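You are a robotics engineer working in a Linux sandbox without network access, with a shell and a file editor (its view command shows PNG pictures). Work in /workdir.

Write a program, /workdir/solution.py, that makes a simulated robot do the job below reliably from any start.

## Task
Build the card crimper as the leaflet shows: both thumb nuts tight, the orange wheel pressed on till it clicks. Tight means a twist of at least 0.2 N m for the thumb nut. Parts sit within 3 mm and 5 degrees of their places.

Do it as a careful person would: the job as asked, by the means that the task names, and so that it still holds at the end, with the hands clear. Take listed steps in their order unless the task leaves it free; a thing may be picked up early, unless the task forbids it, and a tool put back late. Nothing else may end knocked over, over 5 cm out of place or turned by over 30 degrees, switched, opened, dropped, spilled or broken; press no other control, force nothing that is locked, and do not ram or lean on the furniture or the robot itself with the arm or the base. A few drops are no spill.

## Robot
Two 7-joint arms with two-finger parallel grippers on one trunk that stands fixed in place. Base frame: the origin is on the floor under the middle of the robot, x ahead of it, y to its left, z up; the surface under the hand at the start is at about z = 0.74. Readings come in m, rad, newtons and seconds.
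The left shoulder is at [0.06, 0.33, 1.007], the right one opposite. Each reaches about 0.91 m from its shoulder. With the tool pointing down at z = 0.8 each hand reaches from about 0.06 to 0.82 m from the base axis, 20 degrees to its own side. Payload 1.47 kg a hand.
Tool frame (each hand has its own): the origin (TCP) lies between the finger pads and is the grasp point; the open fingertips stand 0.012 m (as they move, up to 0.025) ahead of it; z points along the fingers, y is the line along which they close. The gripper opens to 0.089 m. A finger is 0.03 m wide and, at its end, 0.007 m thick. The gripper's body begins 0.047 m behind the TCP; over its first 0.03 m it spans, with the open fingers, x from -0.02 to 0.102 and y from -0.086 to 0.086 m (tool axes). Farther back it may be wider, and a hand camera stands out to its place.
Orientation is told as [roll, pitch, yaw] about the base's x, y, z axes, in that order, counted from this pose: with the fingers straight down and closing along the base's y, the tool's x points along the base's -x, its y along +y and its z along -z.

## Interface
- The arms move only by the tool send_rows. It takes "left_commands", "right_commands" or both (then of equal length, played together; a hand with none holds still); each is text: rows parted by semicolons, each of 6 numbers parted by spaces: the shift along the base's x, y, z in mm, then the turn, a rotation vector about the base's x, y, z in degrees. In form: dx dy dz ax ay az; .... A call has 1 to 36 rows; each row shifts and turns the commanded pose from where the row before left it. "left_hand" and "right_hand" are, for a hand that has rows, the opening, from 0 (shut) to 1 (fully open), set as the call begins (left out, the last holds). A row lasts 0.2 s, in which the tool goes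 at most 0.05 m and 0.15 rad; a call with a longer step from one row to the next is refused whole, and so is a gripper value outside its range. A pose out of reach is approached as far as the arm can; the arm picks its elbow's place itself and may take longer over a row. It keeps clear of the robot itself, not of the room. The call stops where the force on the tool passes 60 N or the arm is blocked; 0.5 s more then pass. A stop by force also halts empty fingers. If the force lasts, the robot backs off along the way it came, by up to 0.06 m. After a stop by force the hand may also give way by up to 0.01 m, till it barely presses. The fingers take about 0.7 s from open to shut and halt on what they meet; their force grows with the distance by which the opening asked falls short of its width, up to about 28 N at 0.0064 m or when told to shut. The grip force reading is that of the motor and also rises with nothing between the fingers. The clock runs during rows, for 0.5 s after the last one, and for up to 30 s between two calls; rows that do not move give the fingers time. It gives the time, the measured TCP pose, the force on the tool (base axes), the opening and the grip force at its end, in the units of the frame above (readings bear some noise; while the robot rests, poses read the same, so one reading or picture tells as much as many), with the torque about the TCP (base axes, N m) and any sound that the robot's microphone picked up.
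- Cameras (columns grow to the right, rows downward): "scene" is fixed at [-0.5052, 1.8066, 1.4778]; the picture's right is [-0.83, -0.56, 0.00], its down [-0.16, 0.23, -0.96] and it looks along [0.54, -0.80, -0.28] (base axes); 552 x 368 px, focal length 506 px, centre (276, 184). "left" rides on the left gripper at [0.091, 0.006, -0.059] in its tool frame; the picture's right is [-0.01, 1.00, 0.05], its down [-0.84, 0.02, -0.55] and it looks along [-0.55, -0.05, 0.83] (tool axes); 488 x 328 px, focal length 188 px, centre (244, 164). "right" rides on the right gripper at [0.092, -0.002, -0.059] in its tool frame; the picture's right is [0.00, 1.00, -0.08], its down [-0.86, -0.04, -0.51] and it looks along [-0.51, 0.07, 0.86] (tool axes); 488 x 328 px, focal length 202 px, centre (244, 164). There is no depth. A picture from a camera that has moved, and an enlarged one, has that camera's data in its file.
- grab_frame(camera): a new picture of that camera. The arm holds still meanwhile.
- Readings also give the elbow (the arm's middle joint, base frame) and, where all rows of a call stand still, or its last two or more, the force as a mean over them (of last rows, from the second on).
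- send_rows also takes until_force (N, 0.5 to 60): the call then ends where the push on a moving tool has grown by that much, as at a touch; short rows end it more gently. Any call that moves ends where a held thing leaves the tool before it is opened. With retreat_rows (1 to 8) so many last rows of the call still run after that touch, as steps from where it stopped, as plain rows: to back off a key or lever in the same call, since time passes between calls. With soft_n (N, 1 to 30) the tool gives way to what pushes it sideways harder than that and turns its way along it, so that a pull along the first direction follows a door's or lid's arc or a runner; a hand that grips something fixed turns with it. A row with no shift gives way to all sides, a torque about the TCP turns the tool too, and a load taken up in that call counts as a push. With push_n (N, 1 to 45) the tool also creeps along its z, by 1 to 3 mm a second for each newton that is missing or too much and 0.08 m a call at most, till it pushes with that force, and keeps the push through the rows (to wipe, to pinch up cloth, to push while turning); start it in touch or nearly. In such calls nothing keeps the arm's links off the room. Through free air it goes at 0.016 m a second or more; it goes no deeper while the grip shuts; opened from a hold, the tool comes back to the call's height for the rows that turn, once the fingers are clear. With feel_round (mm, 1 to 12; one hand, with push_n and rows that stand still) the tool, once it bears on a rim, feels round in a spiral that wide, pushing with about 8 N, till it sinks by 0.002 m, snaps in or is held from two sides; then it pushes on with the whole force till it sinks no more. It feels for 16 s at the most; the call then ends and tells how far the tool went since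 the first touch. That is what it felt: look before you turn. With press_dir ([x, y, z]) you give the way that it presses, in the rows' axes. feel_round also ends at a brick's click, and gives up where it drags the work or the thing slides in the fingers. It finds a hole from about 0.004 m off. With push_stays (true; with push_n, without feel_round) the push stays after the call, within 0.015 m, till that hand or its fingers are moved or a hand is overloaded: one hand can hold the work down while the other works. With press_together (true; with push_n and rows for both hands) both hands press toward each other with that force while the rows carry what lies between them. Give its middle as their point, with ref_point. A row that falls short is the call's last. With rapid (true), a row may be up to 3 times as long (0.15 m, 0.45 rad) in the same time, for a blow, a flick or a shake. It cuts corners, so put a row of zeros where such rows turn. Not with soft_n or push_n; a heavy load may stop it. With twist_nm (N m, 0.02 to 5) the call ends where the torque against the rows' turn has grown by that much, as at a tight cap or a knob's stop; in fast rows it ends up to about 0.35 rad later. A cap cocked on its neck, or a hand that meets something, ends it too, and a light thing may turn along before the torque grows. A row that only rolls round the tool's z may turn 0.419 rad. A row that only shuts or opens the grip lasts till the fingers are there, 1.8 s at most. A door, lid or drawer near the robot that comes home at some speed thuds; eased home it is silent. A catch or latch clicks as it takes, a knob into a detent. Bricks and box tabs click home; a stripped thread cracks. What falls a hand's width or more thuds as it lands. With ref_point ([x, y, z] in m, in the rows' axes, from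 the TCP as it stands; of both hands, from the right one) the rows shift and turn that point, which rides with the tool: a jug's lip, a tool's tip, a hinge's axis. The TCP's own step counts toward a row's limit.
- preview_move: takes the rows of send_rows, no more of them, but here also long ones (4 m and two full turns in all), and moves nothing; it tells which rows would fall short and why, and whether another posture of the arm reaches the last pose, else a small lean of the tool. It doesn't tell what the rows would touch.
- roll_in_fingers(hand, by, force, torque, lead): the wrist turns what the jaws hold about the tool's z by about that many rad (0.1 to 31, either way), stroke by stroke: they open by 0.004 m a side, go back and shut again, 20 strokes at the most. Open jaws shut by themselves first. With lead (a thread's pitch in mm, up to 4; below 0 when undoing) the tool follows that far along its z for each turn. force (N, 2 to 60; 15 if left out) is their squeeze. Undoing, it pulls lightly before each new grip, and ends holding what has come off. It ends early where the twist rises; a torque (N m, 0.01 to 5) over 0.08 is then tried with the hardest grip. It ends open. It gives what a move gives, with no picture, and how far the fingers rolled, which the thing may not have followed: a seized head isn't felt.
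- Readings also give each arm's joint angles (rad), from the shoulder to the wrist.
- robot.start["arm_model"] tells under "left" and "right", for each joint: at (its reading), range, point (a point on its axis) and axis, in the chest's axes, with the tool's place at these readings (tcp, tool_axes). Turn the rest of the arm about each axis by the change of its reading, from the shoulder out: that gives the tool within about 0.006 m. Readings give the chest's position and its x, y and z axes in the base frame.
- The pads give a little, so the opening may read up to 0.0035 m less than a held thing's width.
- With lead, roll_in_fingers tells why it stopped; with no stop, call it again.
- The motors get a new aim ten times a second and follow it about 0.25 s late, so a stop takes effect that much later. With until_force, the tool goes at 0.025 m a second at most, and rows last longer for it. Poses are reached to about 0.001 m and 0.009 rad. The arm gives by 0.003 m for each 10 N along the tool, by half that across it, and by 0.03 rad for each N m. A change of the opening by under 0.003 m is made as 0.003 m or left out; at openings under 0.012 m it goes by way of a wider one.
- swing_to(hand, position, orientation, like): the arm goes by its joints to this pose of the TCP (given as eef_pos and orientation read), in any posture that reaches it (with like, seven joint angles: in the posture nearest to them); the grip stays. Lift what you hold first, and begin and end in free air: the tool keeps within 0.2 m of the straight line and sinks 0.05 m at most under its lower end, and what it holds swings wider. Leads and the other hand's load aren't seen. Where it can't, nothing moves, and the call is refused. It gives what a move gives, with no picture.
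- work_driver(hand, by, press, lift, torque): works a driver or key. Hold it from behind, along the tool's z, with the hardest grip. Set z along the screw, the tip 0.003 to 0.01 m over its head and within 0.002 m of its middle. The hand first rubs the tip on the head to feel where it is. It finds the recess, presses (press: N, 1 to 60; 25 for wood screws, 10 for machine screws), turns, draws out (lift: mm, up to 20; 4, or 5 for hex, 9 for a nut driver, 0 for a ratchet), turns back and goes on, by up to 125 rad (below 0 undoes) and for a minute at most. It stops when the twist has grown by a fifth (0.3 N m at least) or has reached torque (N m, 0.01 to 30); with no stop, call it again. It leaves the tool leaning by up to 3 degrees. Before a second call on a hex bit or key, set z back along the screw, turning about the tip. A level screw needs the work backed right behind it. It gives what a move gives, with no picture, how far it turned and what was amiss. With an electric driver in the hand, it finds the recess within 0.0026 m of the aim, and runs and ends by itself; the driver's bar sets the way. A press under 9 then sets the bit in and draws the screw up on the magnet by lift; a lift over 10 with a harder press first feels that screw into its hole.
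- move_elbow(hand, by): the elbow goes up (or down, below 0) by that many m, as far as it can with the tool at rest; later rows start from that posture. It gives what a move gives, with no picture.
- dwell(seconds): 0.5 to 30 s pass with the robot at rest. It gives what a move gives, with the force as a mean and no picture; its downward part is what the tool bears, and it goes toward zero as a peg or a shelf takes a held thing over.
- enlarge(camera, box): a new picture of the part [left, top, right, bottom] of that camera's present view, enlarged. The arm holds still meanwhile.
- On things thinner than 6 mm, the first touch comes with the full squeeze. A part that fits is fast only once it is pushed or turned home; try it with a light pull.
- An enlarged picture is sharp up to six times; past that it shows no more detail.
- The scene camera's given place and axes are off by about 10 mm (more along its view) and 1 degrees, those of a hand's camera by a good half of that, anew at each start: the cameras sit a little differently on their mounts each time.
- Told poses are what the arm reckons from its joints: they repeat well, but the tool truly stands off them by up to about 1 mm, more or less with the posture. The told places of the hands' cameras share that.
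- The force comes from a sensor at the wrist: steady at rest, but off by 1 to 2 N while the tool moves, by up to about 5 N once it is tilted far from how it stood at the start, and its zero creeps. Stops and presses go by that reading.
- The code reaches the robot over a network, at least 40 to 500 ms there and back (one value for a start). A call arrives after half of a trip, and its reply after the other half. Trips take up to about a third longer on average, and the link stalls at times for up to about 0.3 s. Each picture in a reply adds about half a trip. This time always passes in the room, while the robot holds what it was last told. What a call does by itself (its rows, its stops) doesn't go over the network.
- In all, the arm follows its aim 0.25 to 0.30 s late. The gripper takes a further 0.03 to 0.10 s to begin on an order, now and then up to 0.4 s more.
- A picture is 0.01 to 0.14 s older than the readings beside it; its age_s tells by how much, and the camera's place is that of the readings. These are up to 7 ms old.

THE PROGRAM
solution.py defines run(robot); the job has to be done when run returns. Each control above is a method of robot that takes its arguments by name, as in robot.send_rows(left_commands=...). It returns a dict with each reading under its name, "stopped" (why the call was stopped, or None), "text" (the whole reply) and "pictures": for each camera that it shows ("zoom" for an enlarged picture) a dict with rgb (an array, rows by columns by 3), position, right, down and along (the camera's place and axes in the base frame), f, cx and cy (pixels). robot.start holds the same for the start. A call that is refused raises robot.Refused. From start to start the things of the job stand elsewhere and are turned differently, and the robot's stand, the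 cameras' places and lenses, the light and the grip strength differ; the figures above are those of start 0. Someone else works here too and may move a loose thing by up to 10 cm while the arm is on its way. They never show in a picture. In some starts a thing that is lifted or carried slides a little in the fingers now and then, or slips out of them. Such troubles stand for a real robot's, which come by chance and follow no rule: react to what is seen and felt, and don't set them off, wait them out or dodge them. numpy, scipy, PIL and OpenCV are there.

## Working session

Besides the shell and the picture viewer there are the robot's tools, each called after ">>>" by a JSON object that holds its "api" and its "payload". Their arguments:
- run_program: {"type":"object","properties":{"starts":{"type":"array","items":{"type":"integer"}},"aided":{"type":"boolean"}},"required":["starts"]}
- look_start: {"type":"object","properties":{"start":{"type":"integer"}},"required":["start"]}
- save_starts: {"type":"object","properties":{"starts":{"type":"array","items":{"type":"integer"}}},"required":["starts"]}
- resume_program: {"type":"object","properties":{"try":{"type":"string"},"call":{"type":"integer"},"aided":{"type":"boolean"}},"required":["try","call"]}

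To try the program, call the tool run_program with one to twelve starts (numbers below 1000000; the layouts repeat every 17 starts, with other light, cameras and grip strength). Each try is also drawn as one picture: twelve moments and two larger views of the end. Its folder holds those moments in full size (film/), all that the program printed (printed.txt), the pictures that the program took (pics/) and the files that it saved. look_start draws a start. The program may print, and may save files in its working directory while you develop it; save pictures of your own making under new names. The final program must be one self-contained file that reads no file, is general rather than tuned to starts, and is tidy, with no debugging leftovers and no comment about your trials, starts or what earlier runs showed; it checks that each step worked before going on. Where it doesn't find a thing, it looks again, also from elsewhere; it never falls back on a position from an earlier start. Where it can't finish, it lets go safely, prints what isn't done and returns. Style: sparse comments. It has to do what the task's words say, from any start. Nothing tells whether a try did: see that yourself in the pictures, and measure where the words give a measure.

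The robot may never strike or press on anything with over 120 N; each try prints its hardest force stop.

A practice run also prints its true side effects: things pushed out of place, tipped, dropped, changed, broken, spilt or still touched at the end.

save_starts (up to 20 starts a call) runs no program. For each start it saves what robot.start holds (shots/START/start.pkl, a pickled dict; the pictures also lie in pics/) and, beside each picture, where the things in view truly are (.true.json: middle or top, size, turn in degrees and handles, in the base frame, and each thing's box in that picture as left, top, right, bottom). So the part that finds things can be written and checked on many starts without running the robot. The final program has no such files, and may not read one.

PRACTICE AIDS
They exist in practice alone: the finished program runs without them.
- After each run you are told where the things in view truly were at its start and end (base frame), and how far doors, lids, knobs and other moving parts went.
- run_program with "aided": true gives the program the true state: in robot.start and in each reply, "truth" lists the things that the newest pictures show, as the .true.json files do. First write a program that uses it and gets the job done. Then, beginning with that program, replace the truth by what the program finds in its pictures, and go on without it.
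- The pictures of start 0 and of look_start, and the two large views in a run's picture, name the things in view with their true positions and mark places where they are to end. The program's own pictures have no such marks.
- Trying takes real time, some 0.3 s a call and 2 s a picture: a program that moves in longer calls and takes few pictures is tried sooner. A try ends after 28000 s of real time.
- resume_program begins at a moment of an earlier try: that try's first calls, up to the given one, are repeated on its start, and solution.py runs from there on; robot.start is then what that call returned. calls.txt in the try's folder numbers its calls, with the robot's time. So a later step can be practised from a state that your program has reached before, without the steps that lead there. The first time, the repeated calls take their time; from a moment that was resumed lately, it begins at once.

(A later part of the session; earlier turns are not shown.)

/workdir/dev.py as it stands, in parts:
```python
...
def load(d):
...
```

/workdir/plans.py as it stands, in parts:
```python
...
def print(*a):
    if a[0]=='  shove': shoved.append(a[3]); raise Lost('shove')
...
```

>>> {"api": "run_program", "payload": {"starts": [255,257,258,259,261,262,263,264,265,266,267]}}

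```text
start 255: the program ran to its end; ended at 1493 s after 563 calls; force stops 0; side effects: none; picture: runs/034_start255/film.png
truly, at the start (base frame, m): crimper base middle [0.645, 0.112, 0.802], turned 105.0 degrees; slotted cheek middle [0.677, 0.424, 0.794], turned -118.0 degrees; bearing block middle [0.727, -0.254, 0.762], turned 95.0 degrees; feed table middle [0.672, 0.228, 0.763], turned -167.0 degrees; slotted cheek middle [0.692, 0.341, 0.794], turned 52.0 degrees; bearing block middle [0.595, -0.071, 0.762], turned 3.0 degrees; feed table middle [0.599, 0.379, 0.771], turned 100.0 degrees; long drive roller middle [0.755, -0.161, 0.771], turned 10.0 degrees; red roller middle [0.687, -0.165, 0.771], turned -170.0 degrees; top bar middle [0.536, 0.337, 0.766], turned 128.0 degrees; thumb nut middle [0.566, -0.112, 0.759], turned 96.0 degrees; thumb nut middle [0.579, -0.265, 0.759], turned 4.0 degrees; hand wheel middle [0.603, -0.199, 0.763], turned 60.0 degrees; peg board middle [0.612, 0.354, 0.751], turned -84.0 degrees; roller board middle [0.667, -0.168, 0.756], turned -80.0 degrees
truly, at the end (base frame, m): crimper base middle [0.461, 0.112, 0.802], turned -84.0 degrees; slotted cheek middle [0.454, 0.17, 0.797], turned -84.0 degrees; feed table middle [0.516, 0.118, 0.774], turned -84.0 degrees; slotted cheek middle [0.467, 0.055, 0.797], turned 97.0 degrees; bearing block middle [0.454, 0.17, 0.828], turned 96.0 degrees; feed table middle [0.405, 0.106, 0.774], turned -84.0 degrees; long drive roller middle [0.461, 0.105, 0.782], turned 7.0 degrees; red roller middle [0.46, 0.113, 0.809], turned 6.0 degrees; top bar middle [0.472, 0.114, 0.845], turned -84.0 degrees; thumb nut middle [0.478, 0.172, 0.858], turned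 110.0 degrees; hand wheel middle [0.47, 0.031, 0.782], turned -173.0 degrees; peg board middle [0.612, 0.354, 0.751], turned -84.0 degrees; green tea towel middle [0.666, -0.406, 0.76], its own corners [[0.559, -0.46, 0.751], [0.626, -0.369, 0.741], [0.738, -0.374, 0.741], [0.737, -0.532, 0.741]], 31% lying open
Trouble: the block is not where it was.
The crimper is built: both nuts are tight and the wheel has clicked on.

start 257: the program ran to its end; ended at 1464 s after 576 calls; force stops 0; side effects: none; picture: runs/034_start257/film.png
truly, at the start (base frame, m): crimper base middle [0.563, -0.048, 0.805], turned -48.0 degrees; slotted cheek middle [0.694, 0.263, 0.796], turned 148.0 degrees; bearing block middle [0.518, -0.318, 0.764], turned 71.0 degrees; feed table middle [0.63, 0.135, 0.773], turned 137.0 degrees; slotted cheek middle [0.68, 0.177, 0.796], turned 77.0 degrees; bearing block middle [0.57, -0.22, 0.764], turned 114.0 degrees; feed table middle [0.578, 0.235, 0.773], turned 83.0 degrees; long drive roller middle [0.68, -0.306, 0.773], turned 14.0 degrees; red roller middle [0.61, -0.315, 0.773], turned -166.0 degrees; top bar middle [0.511, 0.225, 0.768], turned 80.0 degrees; thumb nut middle [0.656, -0.187, 0.76], turned -91.0 degrees; thumb nut middle [0.496, -0.269, 0.76], turned -57.0 degrees; hand wheel middle [0.558, -0.421, 0.765], turned -71.0 degrees; roller board middle [0.59, -0.32, 0.758], turned -76.0 degrees; peg board middle [0.609, 0.205, 0.753], turned -103.0 degrees; green tea towel middle [0.554, -0.567, 0.762], its own corners [[0.44, -0.607, 0.753], [0.518, -0.525, 0.742], [0.629, -0.545, 0.742], [0.608, -0.702, 0.743]], 31% lying open
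truly, at the end (base frame, m): crimper base middle [0.385, -0.056, 0.805], turned -78.0 degrees; slotted cheek middle [0.373, 0.002, 0.799], turned 103.0 degrees; bearing block middle [0.372, 0.002, 0.831], turned 103.0 degrees; feed table middle [0.44, -0.043, 0.776], turned 102.0 degrees; slotted cheek middle [0.398, -0.113, 0.799], turned 103.0 degrees; bearing block middle [0.398, -0.113, 0.831], turned 103.0 degrees; feed table middle [0.33, -0.068, 0.776], turned 103.0 degrees; long drive roller middle [0.387, -0.064, 0.784], turned 12.0 degrees; red roller middle [0.385, -0.056, 0.812], turned 12.0 degrees; top bar middle [0.396, -0.053, 0.848], turned -77.0 degrees; thumb nut middle [0.421, -0.108, 0.862], turned -153.0 degrees; thumb nut middle [0.395, 0.007, 0.862], turned -90.0 degrees; hand wheel middle [0.403, -0.137, 0.784], turned 12.0 degrees; green tea towel middle [0.554, -0.567, 0.762], its own corners [[0.44, -0.607, 0.753], [0.518, -0.525, 0.742], [0.629, -0.545, 0.742], [0.608, -0.702, 0.743]], 31% lying open; roller board middle [0.59, -0.32, 0.758], turned -76.0 degrees; peg board middle [0.609, 0.205, 0.753], turned -103.0 degrees
Trouble: the cheek slipped out of the fingers.
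Trouble: the cheek is not at its place.
Trouble: the cheek slipped out of the fingers.
The crimper is built: both nuts are tight and the wheel has clicked on.

start 258: the program ran to its end; ended at 1174 s after 487 calls; force stops 0; side effects: none; picture: runs/034_start258/film.png
truly, at the start (base frame, m): crimper base middle [0.599, -0.08, 0.798], turned -21.0 degrees; slotted cheek middle [0.682, 0.23, 0.79], turned 115.0 degrees; bearing block middle [0.511, -0.303, 0.759], turned -159.0 degrees; feed table middle [0.689, 0.071, 0.764], turned 99.0 degrees; slotted cheek middle [0.673, 0.169, 0.79], turned 144.0 degrees; bearing block middle [0.736, -0.437, 0.75], turned 102.0 degrees; feed table middle [0.587, 0.209, 0.767], turned -88.0 degrees; long drive roller middle [0.724, -0.298, 0.767], turned 26.0 degrees; red roller middle [0.661, -0.32, 0.767], turned -154.0 degrees; top bar middle [0.509, 0.222, 0.763], turned 75.0 degrees; thumb nut middle [0.593, -0.343, 0.756], turned 86.0 degrees; thumb nut middle [0.634, -0.223, 0.756], turned -91.0 degrees; hand wheel middle [0.634, -0.422, 0.76], turned -119.0 degrees; roller board middle [0.644, -0.328, 0.754], turned -64.0 degrees; peg board middle [0.599, 0.187, 0.748], turned -103.0 degrees
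truly, at the end (base frame, m): crimper base middle [0.402, -0.073, 0.798], turned -79.0 degrees; slotted cheek middle [0.413, -0.129, 0.793], turned 101.0 degrees; feed table middle [0.455, -0.063, 0.771], turned 101.0 degrees; slotted cheek middle [0.392, -0.018, 0.793], turned 101.0 degrees; bearing block middle [0.412, -0.128, 0.822], turned 100.0 degrees; feed table middle [0.349, -0.084, 0.771], turned -79.0 degrees; long drive roller middle [0.404, -0.081, 0.778], turned 11.0 degrees; red roller middle [0.402, -0.073, 0.805], turned -170.0 degrees; top bar middle [0.413, -0.072, 0.839], turned -79.0 degrees; thumb nut middle [0.414, -0.014, 0.852], turned -90.0 degrees; thumb nut middle [0.434, -0.124, 0.852], turned 70.0 degrees; hand wheel middle [0.417, -0.151, 0.778], turned 11.0 degrees; peg board middle [0.599, 0.187, 0.748], turned -103.0 degrees; roller board middle [0.644, -0.328, 0.754], turned -64.0 degrees; green tea towel middle [0.634, -0.599, 0.758], its own corners [[0.523, -0.646, 0.749], [0.596, -0.559, 0.739], [0.707, -0.572, 0.739], [0.697, -0.729, 0.739]], 31% lying open
The crimper is built: both nuts are tight and the wheel has clicked on.

start 259: the program ran to its end; ended at 1632 s after 669 calls; force stops 0; side effects: none; picture: runs/034_start259/film.png
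truly, at the start (base frame, m): crimper base middle [0.591, -0.012, 0.798], turned -96.0 degrees; slotted cheek middle [0.761, 0.319, 0.79], turned -95.0 degrees; bearing block middle [0.738, -0.184, 0.757], turned 87.0 degrees; feed table middle [0.68, 0.172, 0.766], turned 151.0 degrees; slotted cheek middle [0.757, 0.237, 0.79], turned -131.0 degrees; bearing block middle [0.667, -0.196, 0.757], turned -25.0 degrees; feed table middle [0.817, 0.379, 0.752], turned -180.0 degrees; long drive roller middle [0.784, -0.292, 0.766], turned 0.0 degrees; red roller middle [0.715, -0.283, 0.766], turned 180.0 degrees; top bar middle [0.581, 0.256, 0.762], turned -126.0 degrees; thumb nut middle [0.579, -0.177, 0.754], turned -62.0 degrees; thumb nut middle [0.639, -0.303, 0.754], turned -80.0 degrees; hand wheel middle [0.654, -0.374, 0.758], turned 17.0 degrees; roller board middle [0.695, -0.283, 0.752], turned -90.0 degrees; peg board middle [0.68, 0.251, 0.747], turned -101.0 degrees
truly, at the end (base frame, m): crimper base middle [0.399, -0.028, 0.798], turned -82.0 degrees; slotted cheek middle [0.408, -0.085, 0.793], turned 99.0 degrees; bearing block middle [0.408, -0.086, 0.824], turned 99.0 degrees; feed table middle [0.343, -0.036, 0.77], turned 98.0 degrees; slotted cheek middle [0.391, 0.031, 0.793], turned 98.0 degrees; bearing block middle [0.391, 0.03, 0.824], turned -82.0 degrees; feed table middle [0.455, -0.02, 0.77], turned 98.0 degrees; long drive roller middle [0.4, -0.036, 0.778], turned -172.0 degrees; red roller middle [0.4, -0.028, 0.805], turned -172.0 degrees; top bar middle [0.411, -0.026, 0.842], turned -81.0 degrees; thumb nut middle [0.414, 0.034, 0.855], turned 112.0 degrees; thumb nut middle [0.431, -0.082, 0.855], turned 82.0 degrees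; hand wheel middle [0.411, -0.11, 0.778], turned 8.0 degrees; green tea towel middle [0.64, -0.528, 0.755], its own corners [[0.527, -0.571, 0.747], [0.603, -0.487, 0.736], [0.714, -0.503, 0.736], [0.698, -0.66, 0.737]], 31% lying open
Trouble: the cheek slipped out of the fingers.
Trouble: the block slipped out of the fingers.
Trouble: the nut slipped out of the fingers.
The crimper is built: both nuts are tight and the wheel has clicked on.

start 261: the program ran to its end; ended at 1147 s after 489 calls; force stops 0; side effects: none; picture: runs/034_start261/film.png
truly, at the start (base frame, m): crimper base middle [0.52, -0.042, 0.788], turned -87.0 degrees; slotted cheek middle [0.629, 0.319, 0.781], turned 129.0 degrees; bearing block middle [0.549, -0.183, 0.743], turned 20.0 degrees; feed table middle [0.633, 0.128, 0.756], turned 145.0 degrees; slotted cheek middle [0.632, 0.241, 0.781], turned -165.0 degrees; bearing block middle [0.501, -0.353, 0.743], turned 89.0 degrees; feed table middle [0.566, 0.284, 0.76], turned 105.0 degrees; long drive roller middle [0.727, -0.284, 0.759], turned 15.0 degrees; red roller middle [0.664, -0.293, 0.759], turned -165.0 degrees; top bar middle [0.472, 0.237, 0.755], turned 120.0 degrees; thumb nut middle [0.578, -0.232, 0.748], turned 105.0 degrees; thumb nut middle [0.525, -0.234, 0.748], turned -49.0 degrees; hand wheel middle [0.603, -0.371, 0.752], turned 19.0 degrees; peg board middle [0.566, 0.255, 0.741], turned -85.0 degrees
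truly, at the end (base frame, m): crimper base middle [0.39, -0.025, 0.788], turned -77.0 degrees; slotted cheek middle [0.378, 0.027, 0.784], turned 103.0 degrees; bearing block middle [0.402, -0.077, 0.812], turned 102.0 degrees; feed table middle [0.44, -0.014, 0.763], turned 103.0 degrees; slotted cheek middle [0.402, -0.077, 0.784], turned 102.0 degrees; feed table middle [0.34, -0.037, 0.763], turned 103.0 degrees; long drive roller middle [0.392, -0.032, 0.77], turned 13.0 degrees; red roller middle [0.39, -0.025, 0.795], turned 13.0 degrees; top bar middle [0.4, -0.023, 0.828], turned -77.0 degrees; thumb nut middle [0.422, -0.072, 0.84], turned -155.0 degrees; thumb nut middle [0.399, 0.032, 0.84], turned 71.0 degrees; hand wheel middle [0.406, -0.099, 0.77], turned -168.0 degrees; peg board middle [0.566, 0.255, 0.741], turned -85.0 degrees; green tea towel middle [0.606, -0.548, 0.751], its own corners [[0.496, -0.599, 0.742], [0.566, -0.51, 0.732], [0.678, -0.519, 0.732], [0.673, -0.677, 0.733]], 31% lying open; roller board middle [0.646, -0.298, 0.746], turned -75.0 degrees
The crimper is built: both nuts are tight and the wheel has clicked on.

start 262: the program ran to its end; ended at 764 s after 377 calls; force stops 0; side effects: none; picture: runs/034_start262/film.png
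truly, at the start (base frame, m): crimper base middle [0.618, -0.045, 0.8], turned -100.0 degrees; slotted cheek middle [0.744, 0.28, 0.792], turned 179.0 degrees; bearing block middle [0.731, -0.225, 0.763], turned -46.0 degrees; feed table middle [0.674, 0.078, 0.763], turned 1.0 degrees; slotted cheek middle [0.751, 0.214, 0.792], turned -37.0 degrees; bearing block middle [0.54, -0.368, 0.755], turned -112.0 degrees; feed table middle [0.649, 0.28, 0.771], turned -78.0 degrees; long drive roller middle [0.747, -0.329, 0.771], turned 8.0 degrees; red roller middle [0.685, -0.331, 0.771], turned -172.0 degrees; top bar middle [0.603, 0.207, 0.767], turned 114.0 degrees; thumb nut middle [0.543, -0.229, 0.752], turned -85.0 degrees; thumb nut middle [0.68, -0.45, 0.752], turned 99.0 degrees; hand wheel middle [0.636, -0.406, 0.764], turned -137.0 degrees; green tea towel middle [0.652, -0.583, 0.764], its own corners [[0.542, -0.634, 0.755], [0.613, -0.545, 0.744], [0.724, -0.554, 0.744], [0.719, -0.712, 0.745]], 31% lying open; peg board middle [0.687, 0.212, 0.754], turned -76.0 degrees
truly, at the end (base frame, m): crimper base middle [0.43, -0.059, 0.8], turned -116.0 degrees; slotted cheek middle [0.453, -0.012, 0.795], turned -116.0 degrees; bearing block middle [0.453, -0.012, 0.823], turned -116.0 degrees; feed table middle [0.475, -0.081, 0.774], turned -116.0 degrees; slotted cheek middle [0.407, -0.106, 0.795], turned -116.0 degrees; feed table middle [0.384, -0.038, 0.774], turned -116.0 degrees; long drive roller middle [0.427, -0.066, 0.782], turned -26.0 degrees; red roller middle [0.43, -0.059, 0.806], turned -26.0 degrees; top bar middle [0.439, -0.064, 0.839], turned -116.0 degrees; thumb nut middle [0.471, -0.021, 0.855], turned 19.0 degrees;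 thumb nut middle [0.68, -0.45, 0.752], turned 99.0 degrees; hand wheel middle [0.635, -0.406, 0.764], turned -137.0 degrees
Trouble: out of the left arm's reach.
Trouble: out of the left arm's reach.
Stopped: out of the left arm's reach. Not done: nut, nut, wheel

start 263: the program ran to its end; ended at 1801 s after 809 calls; force stops 0; side effects: none; picture: runs/034_start263/film.png
truly, at the start (base frame, m): crimper base middle [0.691, -0.097, 0.795], turned -178.0 degrees; slotted cheek middle [0.722, 0.279, 0.787], turned -152.0 degrees; bearing block middle [0.686, -0.224, 0.746], turned 159.0 degrees; feed table middle [0.614, 0.145, 0.766], turned -142.0 degrees; slotted cheek middle [0.711, 0.199, 0.787], turned 118.0 degrees; bearing block middle [0.745, -0.481, 0.746], turned -24.0 degrees; feed table middle [0.609, 0.261, 0.766], turned -110.0 degrees; long drive roller middle [0.829, -0.321, 0.765], turned 20.0 degrees; red roller middle [0.765, -0.336, 0.765], turned -160.0 degrees; top bar middle [0.537, 0.239, 0.761], turned 71.0 degrees; thumb nut middle [0.634, -0.285, 0.754], turned -75.0 degrees; thumb nut middle [0.648, -0.355, 0.754], turned -125.0 degrees; hand wheel middle [0.704, -0.421, 0.758], turned -106.0 degrees; peg board middle [0.643, 0.219, 0.747], turned -98.0 degrees
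truly, at the end (base frame, m): crimper base middle [0.469, -0.082, 0.795], turned -82.0 degrees; slotted cheek middle [0.476, -0.136, 0.79], turned -82.0 degrees; bearing block middle [0.461, -0.027, 0.82], turned 99.0 degrees; feed table middle [0.522, -0.074, 0.769], turned -82.0 degrees; slotted cheek middle [0.461, -0.027, 0.79], turned -81.0 degrees; bearing block middle [0.476, -0.136, 0.82], turned -82.0 degrees; feed table middle [0.416, -0.089, 0.769], turned -82.0 degrees; long drive roller middle [0.47, -0.089, 0.776], turned -172.0 degrees; red roller middle [0.469, -0.081, 0.802], turned 8.0 degrees; top bar middle [0.479, -0.08, 0.836], turned -82.0 degrees; thumb nut middle [0.482, -0.024, 0.849], turned 64.0 degrees; thumb nut middle [0.498, -0.133, 0.849], turned 13.0 degrees; hand wheel middle [0.48, -0.159, 0.776], turned -172.0 degrees; peg board middle [0.643, 0.219, 0.747], turned -98.0 degrees
Trouble: the block slipped out of the fingers.
Trouble: the block is not where it was.
Trouble: the block is not where it was.
Trouble: the block is not where it was.
Trouble: the block is not where it was.
Trouble: the block is not where it was.
Trouble: the block is not where it was.
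Trouble: the block is not where it was.
Trouble: the top bar slipped out of the fingers.
The crimper is built: both nuts are tight and the wheel has clicked on.

start 264: the program ran to its end; ended at 987 s after 433 calls; force stops 0; side effects: none; picture: runs/034_start264/film.png
truly, at the start (base frame, m): crimper base middle [0.624, -0.108, 0.787], turned -101.0 degrees; slotted cheek middle [0.661, 0.226, 0.779], turned -117.0 degrees; bearing block middle [0.614, -0.393, 0.751], turned -86.0 degrees; feed table middle [0.656, 0.06, 0.755], turned 72.0 degrees; slotted cheek middle [0.664, 0.15, 0.779], turned 150.0 degrees; bearing block middle [0.787, -0.284, 0.742], turned 98.0 degrees; feed table middle [0.605, 0.173, 0.759], turned 113.0 degrees; long drive roller middle [0.732, -0.375, 0.758], turned 9.0 degrees; red roller middle [0.67, -0.377, 0.758], turned -171.0 degrees; top bar middle [0.517, 0.163, 0.755], turned 83.0 degrees; thumb nut middle [0.544, -0.251, 0.739], turned 167.0 degrees; thumb nut middle [0.583, -0.479, 0.748], turned 178.0 degrees; hand wheel middle [0.69, -0.236, 0.743], turned -38.0 degrees; peg board middle [0.605, 0.159, 0.741], turned -81.0 degrees
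truly, at the end (base frame, m): crimper base middle [0.435, -0.121, 0.787], turned -116.0 degrees; slotted cheek middle [0.458, -0.074, 0.782], turned 64.0 degrees; bearing block middle [0.614, -0.393, 0.751], turned -86.0 degrees; feed table middle [0.656, 0.06, 0.755], turned 72.0 degrees; slotted cheek middle [0.412, -0.168, 0.782], turned 64.0 degrees; bearing block middle [0.458, -0.074, 0.81], turned 64.0 degrees; feed table middle [0.605, 0.173, 0.759], turned 113.0 degrees; long drive roller middle [0.432, -0.127, 0.769], turned -27.0 degrees; red roller middle [0.435, -0.121, 0.793], turned -26.0 degrees; top bar middle [0.517, 0.163, 0.755], turned 83.0 degrees; thumb nut middle [0.544, -0.251, 0.739], turned 167.0 degrees; thumb nut middle [0.583, -0.479, 0.748], turned 178.0 degrees; hand wheel middle [0.69, -0.236, 0.743], turned -38.0 degrees; peg board middle [0.605, 0.159, 0.741], turned -81.0 degrees; roller board middle [0.652, -0.38, 0.746], turned -81.0 degrees
Trouble: the block is not where it was.
Stopped: the block was not found. Not done: block, feed table, feed table, top bar, nut, nut, wheel

start 265: the program ran to its end; ended at 1433 s after 498 calls; force stops 0; side effects: none; picture: runs/034_start265/film.png
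truly, at the start (base frame, m): crimper base middle [0.628, 0.0, 0.801], turned -121.0 degrees; slotted cheek middle [0.771, 0.319, 0.794], turned 7.0 degrees; bearing block middle [0.627, -0.345, 0.765], turned 111.0 degrees; feed table middle [0.756, 0.121, 0.769], turned -25.0 degrees; slotted cheek middle [0.762, 0.227, 0.794], turned 45.0 degrees; bearing block middle [0.556, -0.149, 0.757], turned -60.0 degrees; feed table middle [0.704, 0.287, 0.773], turned 83.0 degrees; long drive roller middle [0.731, -0.309, 0.773], turned -2.0 degrees; red roller middle [0.671, -0.299, 0.773], turned -2.0 degrees; top bar middle [0.608, 0.259, 0.769], turned 95.0 degrees; thumb nut middle [0.759, -0.179, 0.754], turned 114.0 degrees; thumb nut middle [0.503, -0.297, 0.754], turned -170.0 degrees; hand wheel middle [0.506, -0.359, 0.758], turned -95.0 degrees; roller board middle [0.653, -0.298, 0.761], turned -92.0 degrees; peg board middle [0.703, 0.251, 0.756], turned -89.0 degrees
truly, at the end (base frame, m): crimper base middle [0.434, -0.002, 0.801], turned -81.0 degrees; slotted cheek middle [0.442, -0.052, 0.796], turned -81.0 degrees; bearing block middle [0.442, -0.052, 0.824], turned 99.0 degrees; feed table middle [0.483, 0.006, 0.776], turned -81.0 degrees; slotted cheek middle [0.426, 0.049, 0.796], turned -80.0 degrees; bearing block middle [0.426, 0.049, 0.824], turned -80.0 degrees; feed table middle [0.385, -0.009, 0.776], turned -81.0 degrees; long drive roller middle [0.435, -0.009, 0.783], turned 9.0 degrees; red roller middle [0.434, -0.002, 0.807], turned 9.0 degrees; top bar middle [0.444, -0.001, 0.839], turned -81.0 degrees; thumb nut middle [0.462, -0.049, 0.851], turned -104.0 degrees; thumb nut middle [0.446, 0.052, 0.851], turned 30.0 degrees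; hand wheel middle [0.446, -0.074, 0.783], turned 9.0 degrees; green tea towel middle [0.573, -0.523, 0.766], its own corners [[0.457, -0.555, 0.757], [0.54, -0.479, 0.747], [0.649, -0.505, 0.747], [0.618, -0.66, 0.747]], 31% lying open; roller board middle [0.653, -0.298, 0.761], turned -92.0 degrees
The crimper is built: both nuts are tight and the wheel has clicked on.

start 266: the program ran to its end; ended at 1233 s after 487 calls; force stops 0; side effects: none; picture: runs/034_start266/film.png
truly, at the start (base frame, m): crimper base middle [0.558, 0.002, 0.807], turned 32.0 degrees; slotted cheek middle [0.677, 0.358, 0.798], turned -5.0 degrees; bearing block middle [0.518, -0.256, 0.766], turned 61.0 degrees; feed table middle [0.695, 0.205, 0.775], turned 32.0 degrees; slotted cheek middle [0.676, 0.278, 0.798], turned 127.0 degrees; bearing block middle [0.487, -0.232, 0.766], turned 92.0 degrees; feed table middle [0.582, 0.335, 0.775], turned 76.0 degrees; long drive roller middle [0.681, -0.247, 0.774], turned 15.0 degrees; red roller middle [0.612, -0.257, 0.774], turned 15.0 degrees; top bar middle [0.494, 0.287, 0.77], turned -49.0 degrees; thumb nut middle [0.564, -0.364, 0.762], turned 29.0 degrees; thumb nut middle [0.699, -0.168, 0.762], turned 92.0 degrees; hand wheel middle [0.491, -0.358, 0.766], turned 31.0 degrees; peg board middle [0.6, 0.28, 0.755], turned -83.0 degrees; roller board middle [0.592, -0.262, 0.76], turned -75.0 degrees
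truly, at the end (base frame, m): crimper base middle [0.39, 0.023, 0.807], turned -78.0 degrees; slotted cheek middle [0.402, -0.036, 0.801], turned -78.0 degrees; bearing block middle [0.402, -0.036, 0.833], turned -78.0 degrees; feed table middle [0.446, 0.035, 0.778], turned 103.0 degrees; slotted cheek middle [0.377, 0.08, 0.801], turned -77.0 degrees; bearing block middle [0.377, 0.08, 0.833], turned -77.0 degrees; feed table middle [0.334, 0.01, 0.778], turned 102.0 degrees; long drive roller middle [0.391, 0.014, 0.786], turned 12.0 degrees; red roller middle [0.39, 0.023, 0.814], turned 12.0 degrees; top bar middle [0.402, 0.025, 0.851], turned -78.0 degrees; thumb nut middle [0.426, -0.03, 0.864], turned 82.0 degrees; hand wheel middle [0.407, -0.06, 0.786], turned -168.0 degrees; peg board middle [0.6, 0.28, 0.755], turned -83.0 degrees; roller board middle [0.591, -0.263, 0.76], turned -75.0 degrees
The crimper is built: both nuts are tight and the wheel has clicked on.

start 267: the program ran to its end; ended at 1341 s after 599 calls; force stops 0; side effects: none; picture: runs/034_start267/film.png
truly, at the start (base frame, m): crimper base middle [0.528, 0.053, 0.789], turned -123.0 degrees; slotted cheek middle [0.681, 0.378, 0.781], turned 156.0 degrees; bearing block middle [0.811, -0.161, 0.743], turned -173.0 degrees; feed table middle [0.682, 0.231, 0.76], turned 53.0 degrees; slotted cheek middle [0.684, 0.304, 0.781], turned -53.0 degrees; bearing block middle [0.501, -0.219, 0.751], turned -151.0 degrees; feed table middle [0.594, 0.367, 0.76], turned -103.0 degrees; long drive roller middle [0.694, -0.193, 0.759], turned 8.0 degrees; red roller middle [0.63, -0.194, 0.759], turned -172.0 degrees; top bar middle [0.5, 0.328, 0.756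], turned -110.0 degrees; thumb nut middle [0.624, -0.095, 0.748], turned 6.0 degrees; thumb nut middle [0.502, -0.086, 0.739], turned 93.0 degrees; hand wheel middle [0.538, -0.328, 0.747], turned -59.0 degrees; peg board middle [0.606, 0.31, 0.741], turned -91.0 degrees; roller board middle [0.611, -0.197, 0.746], turned -82.0 degrees
truly, at the end (base frame, m): crimper base middle [0.386, 0.053, 0.789], turned -83.0 degrees; slotted cheek middle [0.38, 0.107, 0.784], turned 98.0 degrees; bearing block middle [0.393, 0.0, 0.813], turned 97.0 degrees; feed table middle [0.438, 0.06, 0.763], turned -83.0 degrees; slotted cheek middle [0.393, 0.0, 0.784], turned -83.0 degrees; bearing block middle [0.38, 0.107, 0.813], turned -82.0 degrees; feed table middle [0.334, 0.047, 0.763], turned 97.0 degrees; long drive roller middle [0.388, 0.046, 0.77], turned 7.0 degrees; red roller middle [0.386, 0.054, 0.795], turned -173.0 degrees; top bar middle [0.397, 0.055, 0.829], turned -83.0 degrees; thumb nut middle [0.414, 0.003, 0.841], turned -116.0 degrees; thumb nut middle [0.401, 0.11, 0.841], turned -112.0 degrees; hand wheel middle [0.397, -0.022, 0.77], turned 7.0 degrees; green tea towel middle [0.602, -0.451, 0.752], its own corners [[0.492, -0.504, 0.747], [0.563, -0.412, 0.732], [0.675, -0.42, 0.732], [0.668, -0.581, 0.732]], 32% lying open; peg board middle [0.606, 0.31, 0.741], turned -91.0 degrees; roller board middle [0.611, -0.197, 0.746], turned -82.0 degrees
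Trouble: the red roller slipped out of the fingers.
Trouble: the top bar slipped out of the fingers.
Trouble: the top bar slipped out of the fingers.
Trouble: the top bar is not at its place.
The crimper is built: both nuts are tight and the wheel has clicked on.
```

```bash
cd /workdir && export OMP_NUM_THREADS=1 OPENBLAS_NUM_THREADS=1 && tail -14 runs/034_start262/calls.txt | tr '\n' ';'; echo; python - <<'E'
import json,glob,numpy as np
np.set_printoptions(precision=2,suppress=True,linewidth=200)
for r,n in (('262',5),('264',62)):
    F=sorted(glob.glob(f'/workdir/runs/034_start{r}/pics/*_zoom.json'))
    for i,f in list(enumerate(F))[-n:][:22]:
        j=json.load(open(f)); print(r,i,f[-13:-10],(np.array(j['position'])*1000).round(),np.array(j['along']),j['f'])
E
sed -n 1,150p src/d_find.py
```

```text
364 747.7 s send_rows;365 750.2 s send_rows;366 750.4 s enlarge;367 751.4 s enlarge;368 753.1 s send_rows;369 753.3 s enlarge;370 754.1 s enlarge;371 756.3 s send_rows;372 756.5 s enlarge;373 757.4 s enlarge;374 759.5 s send_rows;375 759.7 s enlarge;376 760.5 s enlarge;377 763.5 s swing_to;
262 106 418 [539.  32. 974.] [-0.41 -0.35 -0.85] 629.8
262 107 420 [539.  32. 974.] [-0.41 -0.35 -0.85] 374.5
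262 108 421 [539.  32. 974.] [-0.41 -0.35 -0.85] 629.8
262 109 423 [539.  32. 974.] [-0.41 -0.35 -0.85] 374.5
262 110 424 [539.  32. 974.] [-0.41 -0.35 -0.85] 629.8
264 96 333 [ 492.  -39. 1192.] [ 0.51 -0.14 -0.85] 428.3
264 97 337 [ 565. -294. 1191.] [ 0.32  0.42 -0.85] 511.1
264 98 338 [ 565. -294. 1191.] [ 0.32  0.42 -0.85] 428.3
264 99 341 [ 469. -198. 1210.] [-0.05 -0.45 -0.89] 515.4
264 100 342 [ 469. -198. 1210.] [-0.05 -0.45 -0.89] 443.9
264 101 345 [ 248. -315. 1211.] [ 0.42 -0.17 -0.89] 517.1
264 102 346 [ 248. -315. 1211.] [ 0.42 -0.17 -0.89] 445.7
264 103 349 [ 319. -571. 1210.] [ 0.24  0.39 -0.89] 515.4
264 104 350 [ 319. -571. 1210.] [ 0.24  0.39 -0.89] 440.7
264 105 355 [ 467.  -30. 1189.] [-0.13  0.43 -0.89] 520.0
264 106 356 [ 467.  -30. 1189.] [-0.13  0.43 -0.89] 435.4
264 107 359 [ 259.   81. 1189.] [ 0.38  0.25 -0.89] 520.0
264 108 360 [ 259.   81. 1189.] [ 0.38  0.25 -0.89] 433.9
264 109 363 [ 326.  321. 1189.] [ 0.31 -0.33 -0.89] 520.0
264 110 364 [ 326.  321. 1189.] [ 0.31 -0.33 -0.89] 430.9
264 111 368 [ 671. -234.  956.] [ 0.5  -0.2  -0.84] 741.7
264 112 371 [ 828. -195.  969.] [-0.14 -0.38 -0.91] 741.7
264 113 375 [ 828. -284.  894.] [-0.08 -0.04 -1.  ] 552.9
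264 114 383 [ 506. -103.  957.] [-0.09  0.01 -1.  ] 552.9
264 115 384 [ 506. -103.  957.] [-0.09  0.01 -1.  ] 397.5
264 116 389 [498. -99. 954.] [-0.11  0.02 -0.99] 405.4
264 117 390 [498. -99. 954.] [-0.11  0.02 -0.99] 552.9
# ---------------------------------------------------------------- finding things

LIKELY, SURE = 0.45, 0.6


def patches(view, colour, height, smallest=60):
    """Outlines of the patches of a colour, cast onto a level plane."""
    mask = cv2.morphologyEx((view.colour(colour) > 0.5).astype(np.uint8), cv2.MORPH_CLOSE, np.ones((3, 3)))
    mask = cv2.morphologyEx(mask, cv2.MORPH_OPEN, cv2.getStructuringElement(cv2.MORPH_ELLIPSE, (9, 9)))
    contours = cv2.findContours(mask, cv2.RETR_EXTERNAL, cv2.CHAIN_APPROX_NONE)[0]
    return [view.cast(c[:, 0], height)[:, :2].astype(np.float32) for c in contours if cv2.contourArea(c) > smallest]


def spot_base(view, table):
    """Rough pose of the teal plate, up to a quarter turn."""
    for patch in sorted(patches(view, 'teal', table + 10), key=cv2.contourArea, reverse=True):
        centre, size, yaw = cv2.minAreaRect(patch)
        if 115 < min(size) and max(size) < 210 and cv2.contourArea(patch) > 0.6 * size[0] * size[1]:
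            return shift(*centre, table) @ turn(yaw * Z)
    return None


def rod_support(items):
    """The worst view's support of the plate, and the mean support of the rods and pins."""
    found = [(item[1].owner[index] == 0, score) for item in items for index, score in [support(*item)]]
    return (min(score[plate].sum() / max(plate.sum(), 20) for plate, score in found),
            np.mean([score[~plate].sum() / max((~plate).sum(), 20) for plate, score in found]))


def finger_items(view, mount):
    return [(view, PAD, inv(mount) @ finger, []) for finger in finger_poses(view.gap)]


def mount_from_fingers(view):
    """The camera's place on the hand, from a picture of the fingers."""
    def scene(x):
        return finger_items(view, nudged(view.arm.told_mount, x))

    fits = []
    for z in np.arange(-24, 25):
        shifts = np.mgrid[-20:21, -18:19, z:z + 1].reshape(3, -1).T
        scores = sum(match([view], PAD, view.tool @ finger, -shifts @ view.tool[:3, :3].T, 1.5)
                     for finger in finger_poses(view.gap))
        fits.append(fit_edges(scene, [10, 10, 10, 0.6, 0.6, 0.6], (7, 5, 3, 2), np.r_[shifts[scores.argmax()], 0, 0, 0]))
    return nudged(view.arm.told_mount, max(fits, key=lambda x: mean_support(scene(x))))


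def calibrate(views, finger_view, base, scale):
    """Fits the base's pose, the kit's scale and a camera's true mount, and tells how well they fit."""
    arm, shape = finger_view.arm, Shape(PIECES['base'], step=3.0)

    def base_items(x):
        pose = nudged(base, x[:6]) @ np.diag([scale + x[6] / 100] * 3 + [1])
        return [(view, shape, inv(view.tool @ nudged(arm.told_mount, x[7:])) @ pose, []) for view in views]

    spread = [8, 8, 8, 0.05, 0.05, 3, 4]
    x = fit_edges(base_items, spread + [0] * 6, (28, 20, 14, 10), np.r_[np.zeros(7), between(arm.told_mount, arm.mount)])
    x = fit_edges(lambda x: base_items(x) + finger_items(finger_view, nudged(arm.told_mount, x[7:])),
                  spread + [10, 10, 10, 0.6, 0.6, 0.6], (10, 7, 7, 5, 3, 2, 2), x)
    level = nudged(base, x[:6] * (1, 1, 1, 0, 0, 1))
    return level, scale + x[6] / 100, nudged(arm.told_mount, x[7:]), rod_support(base_items(x))


def sweep(view, points, spots):
    """Pixels of some points, shifted to each spot in turn."""
    back = inv(view.pose)
    x, y, z = np.float32(back[:3, :3] @ points.T)[:, None] + np.float32(apply(back, spots).T)[:, :, None]
    size = np.float32(view.f) / np.maximum(z, 1)
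    return np.moveaxis(np.array([x * size, y * size]) + np.float32(view.centre)[:, None, None], 0, -1)


def painted(views, kind, points, spots):
    """The share of the points that show the part's colour, when they are shifted to each spot."""
    paint, seen = np.zeros((2, len(spots)))
    for view in views:
        pixels = sweep(view, points, spots)
        paint += view.lookup(view.colour(PAINT[kind]), pixels).mean(1)
        seen += view.lookup(view.clear(), pixels).mean(1)
    return paint / (seen + 0.3)


def spot_leaflet(views, origin):
    """The leaflet on its stand, beyond the base: paper along its lower edge, and none round that."""
    spots = origin + np.mgrid[100:340:5, -150:151:10, 0:1].reshape(3, -1).T
    paper = [(x, y, 1.4 * x) for x in (5, 12) for y in range(-200, 201, 40)]
    bare = [(-6, y, 0) for y in range(-200, 201, 40)] + [(x, 220 * a, 1.4 * x) for x in (5, 12, 20) for a in SIDES]
    fits = []
    for yaw in range(-18, 19, 2):
        scores = np.subtract(*(painted(views, 'leaflet', apply(turn(yaw * Z), points), spots) for points in (paper, bare)))
        fits.append((scores.max(), shift(*spots[scores.argmax()]) @ turn(yaw * Z)))
    score, pose = max(fits, key=lambda fit: fit[0])
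    return [Thing('leaflet', LEAFLET, pose, score)] if score > 0.3 else []


def spot_towel(views, middle, table):
    """The tea towel, as a slab round its patch of colour."""
    grid = np.mgrid[-330:331:6, -400:401:6, 0:1][..., 0].T + (*middle[:2], table + 12)
    mask = painted(views, 'towel', 0 * Z[None], grid.reshape(-1, 3)).reshape(grid.shape[:2]) > 0.5
    labels, count = ndimage.label(ndimage.binary_opening(mask, iterations=2))
    patches = [grid[labels == k] for k in range(1, count + 1)]
    hulls = [patch[ConvexHull(patch[:, :2]).vertices] for patch in patches if len(patch) > 120]
    return [Thing('towel', Shape([np.vstack([hull - 12 * Z, hull + 25 * Z])], step=6.0), np.eye(4)) for hull in hulls]


def inner_points(kind, shape):
    points = shape.skin - 2 * shape.skin_normal
    if kind == 'base':
        return np.mgrid[-68:69:136, -64:65:16, 10:11].reshape(3, -1).T
    return points[abs(points[:, 0]) < 38] if 'roller' in kind else points


def match(views, shape, pose, spots, step):
    """How well a shape fits the pictures' edges when its pose is shifted to each of these neighbouring spots."""
    edges, seen = np.zeros((2, len(spots)))
    for view in views:
        eye = apply(inv(pose), view.pose[:3, 3] - spots.mean(0))
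        index = shape.edges_seen(eye)
        index = index[np.linspace(0, len(index) - 1, 60).astype(int)]
        points = apply(pose, shape.edge[index])
        ends = sweep(view, np.vstack([points, points + shape.tangent[index] @ pose[:3, :3].T]), spots.mean(0)[None])[0]
        bearing = np.round((heading((ends[60:] - ends[:60]).T) + 90) / 180 * BEARINGS).astype(int) % BEARINGS
        shrink = max(1.0, round(1.5 ** round(np.log(0.4 * step * view.f / norm(eye)) / np.log(1.5)), 2))
        maps = view.edge_maps(shrink)
        pixels = sweep(view, points, spots)
        column, row = (np.clip(((pixels[..., k] + 0.5) / shrink).astype(int), 0, maps.shape[2 - k] - 1) for k in (0, 1))
        inside = view.inside(pixels)
        edges += (maps[bearing, row, column] * inside).mean(1) / 255
        seen += inside.mean(1)
    return edges / (seen + 0.3)


def guesses(views, kind, shape, poses, middle, reach, count):
    """The likeliest of these poses of a part, each tried at every spot within reach of the middle."""
    step = search_step(shape)
    ticks = np.arange(-reach, reach + step, step)
    spots = np.stack(np.meshgrid(ticks + middle[0], ticks + middle[1], [0]), -1).reshape(-1, 3)
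    inner = inner_points(kind, shape)
    inner = inner[::len(inner) // 16]
    heights = np.unique(np.round([apply(pose, inner)[:, 2].mean() / 5 for pose in poses])) * 5
    coloured = np.any([painted(views, kind, height * Z[None], spots) > 0.45 for height in heights], axis=0)
    slack = max(*shape.distance(shape.middle), 0) + 5
    spots = spots[ndimage.maximum_filter(coloured.reshape(len(ticks), -1), 1 + 2 * int(slack / step + 1)).ravel()]
    tiles = ((spots[:, :2] - middle[:2] + reach) // 90) @ (1, 100)
    found = []
    for pose in poses:
        paint = painted(views, kind, apply(pose, inner), spots)
        likely = paint > max(0.4, 0.7 * paint.max(initial=0))
        for tile in np.unique(tiles[likely]):
            near = spots[likely & (tiles == tile)]
            showing = [view for view in views if view.inside(view.project(near + pose[:3, 3]), -20).any()]
```

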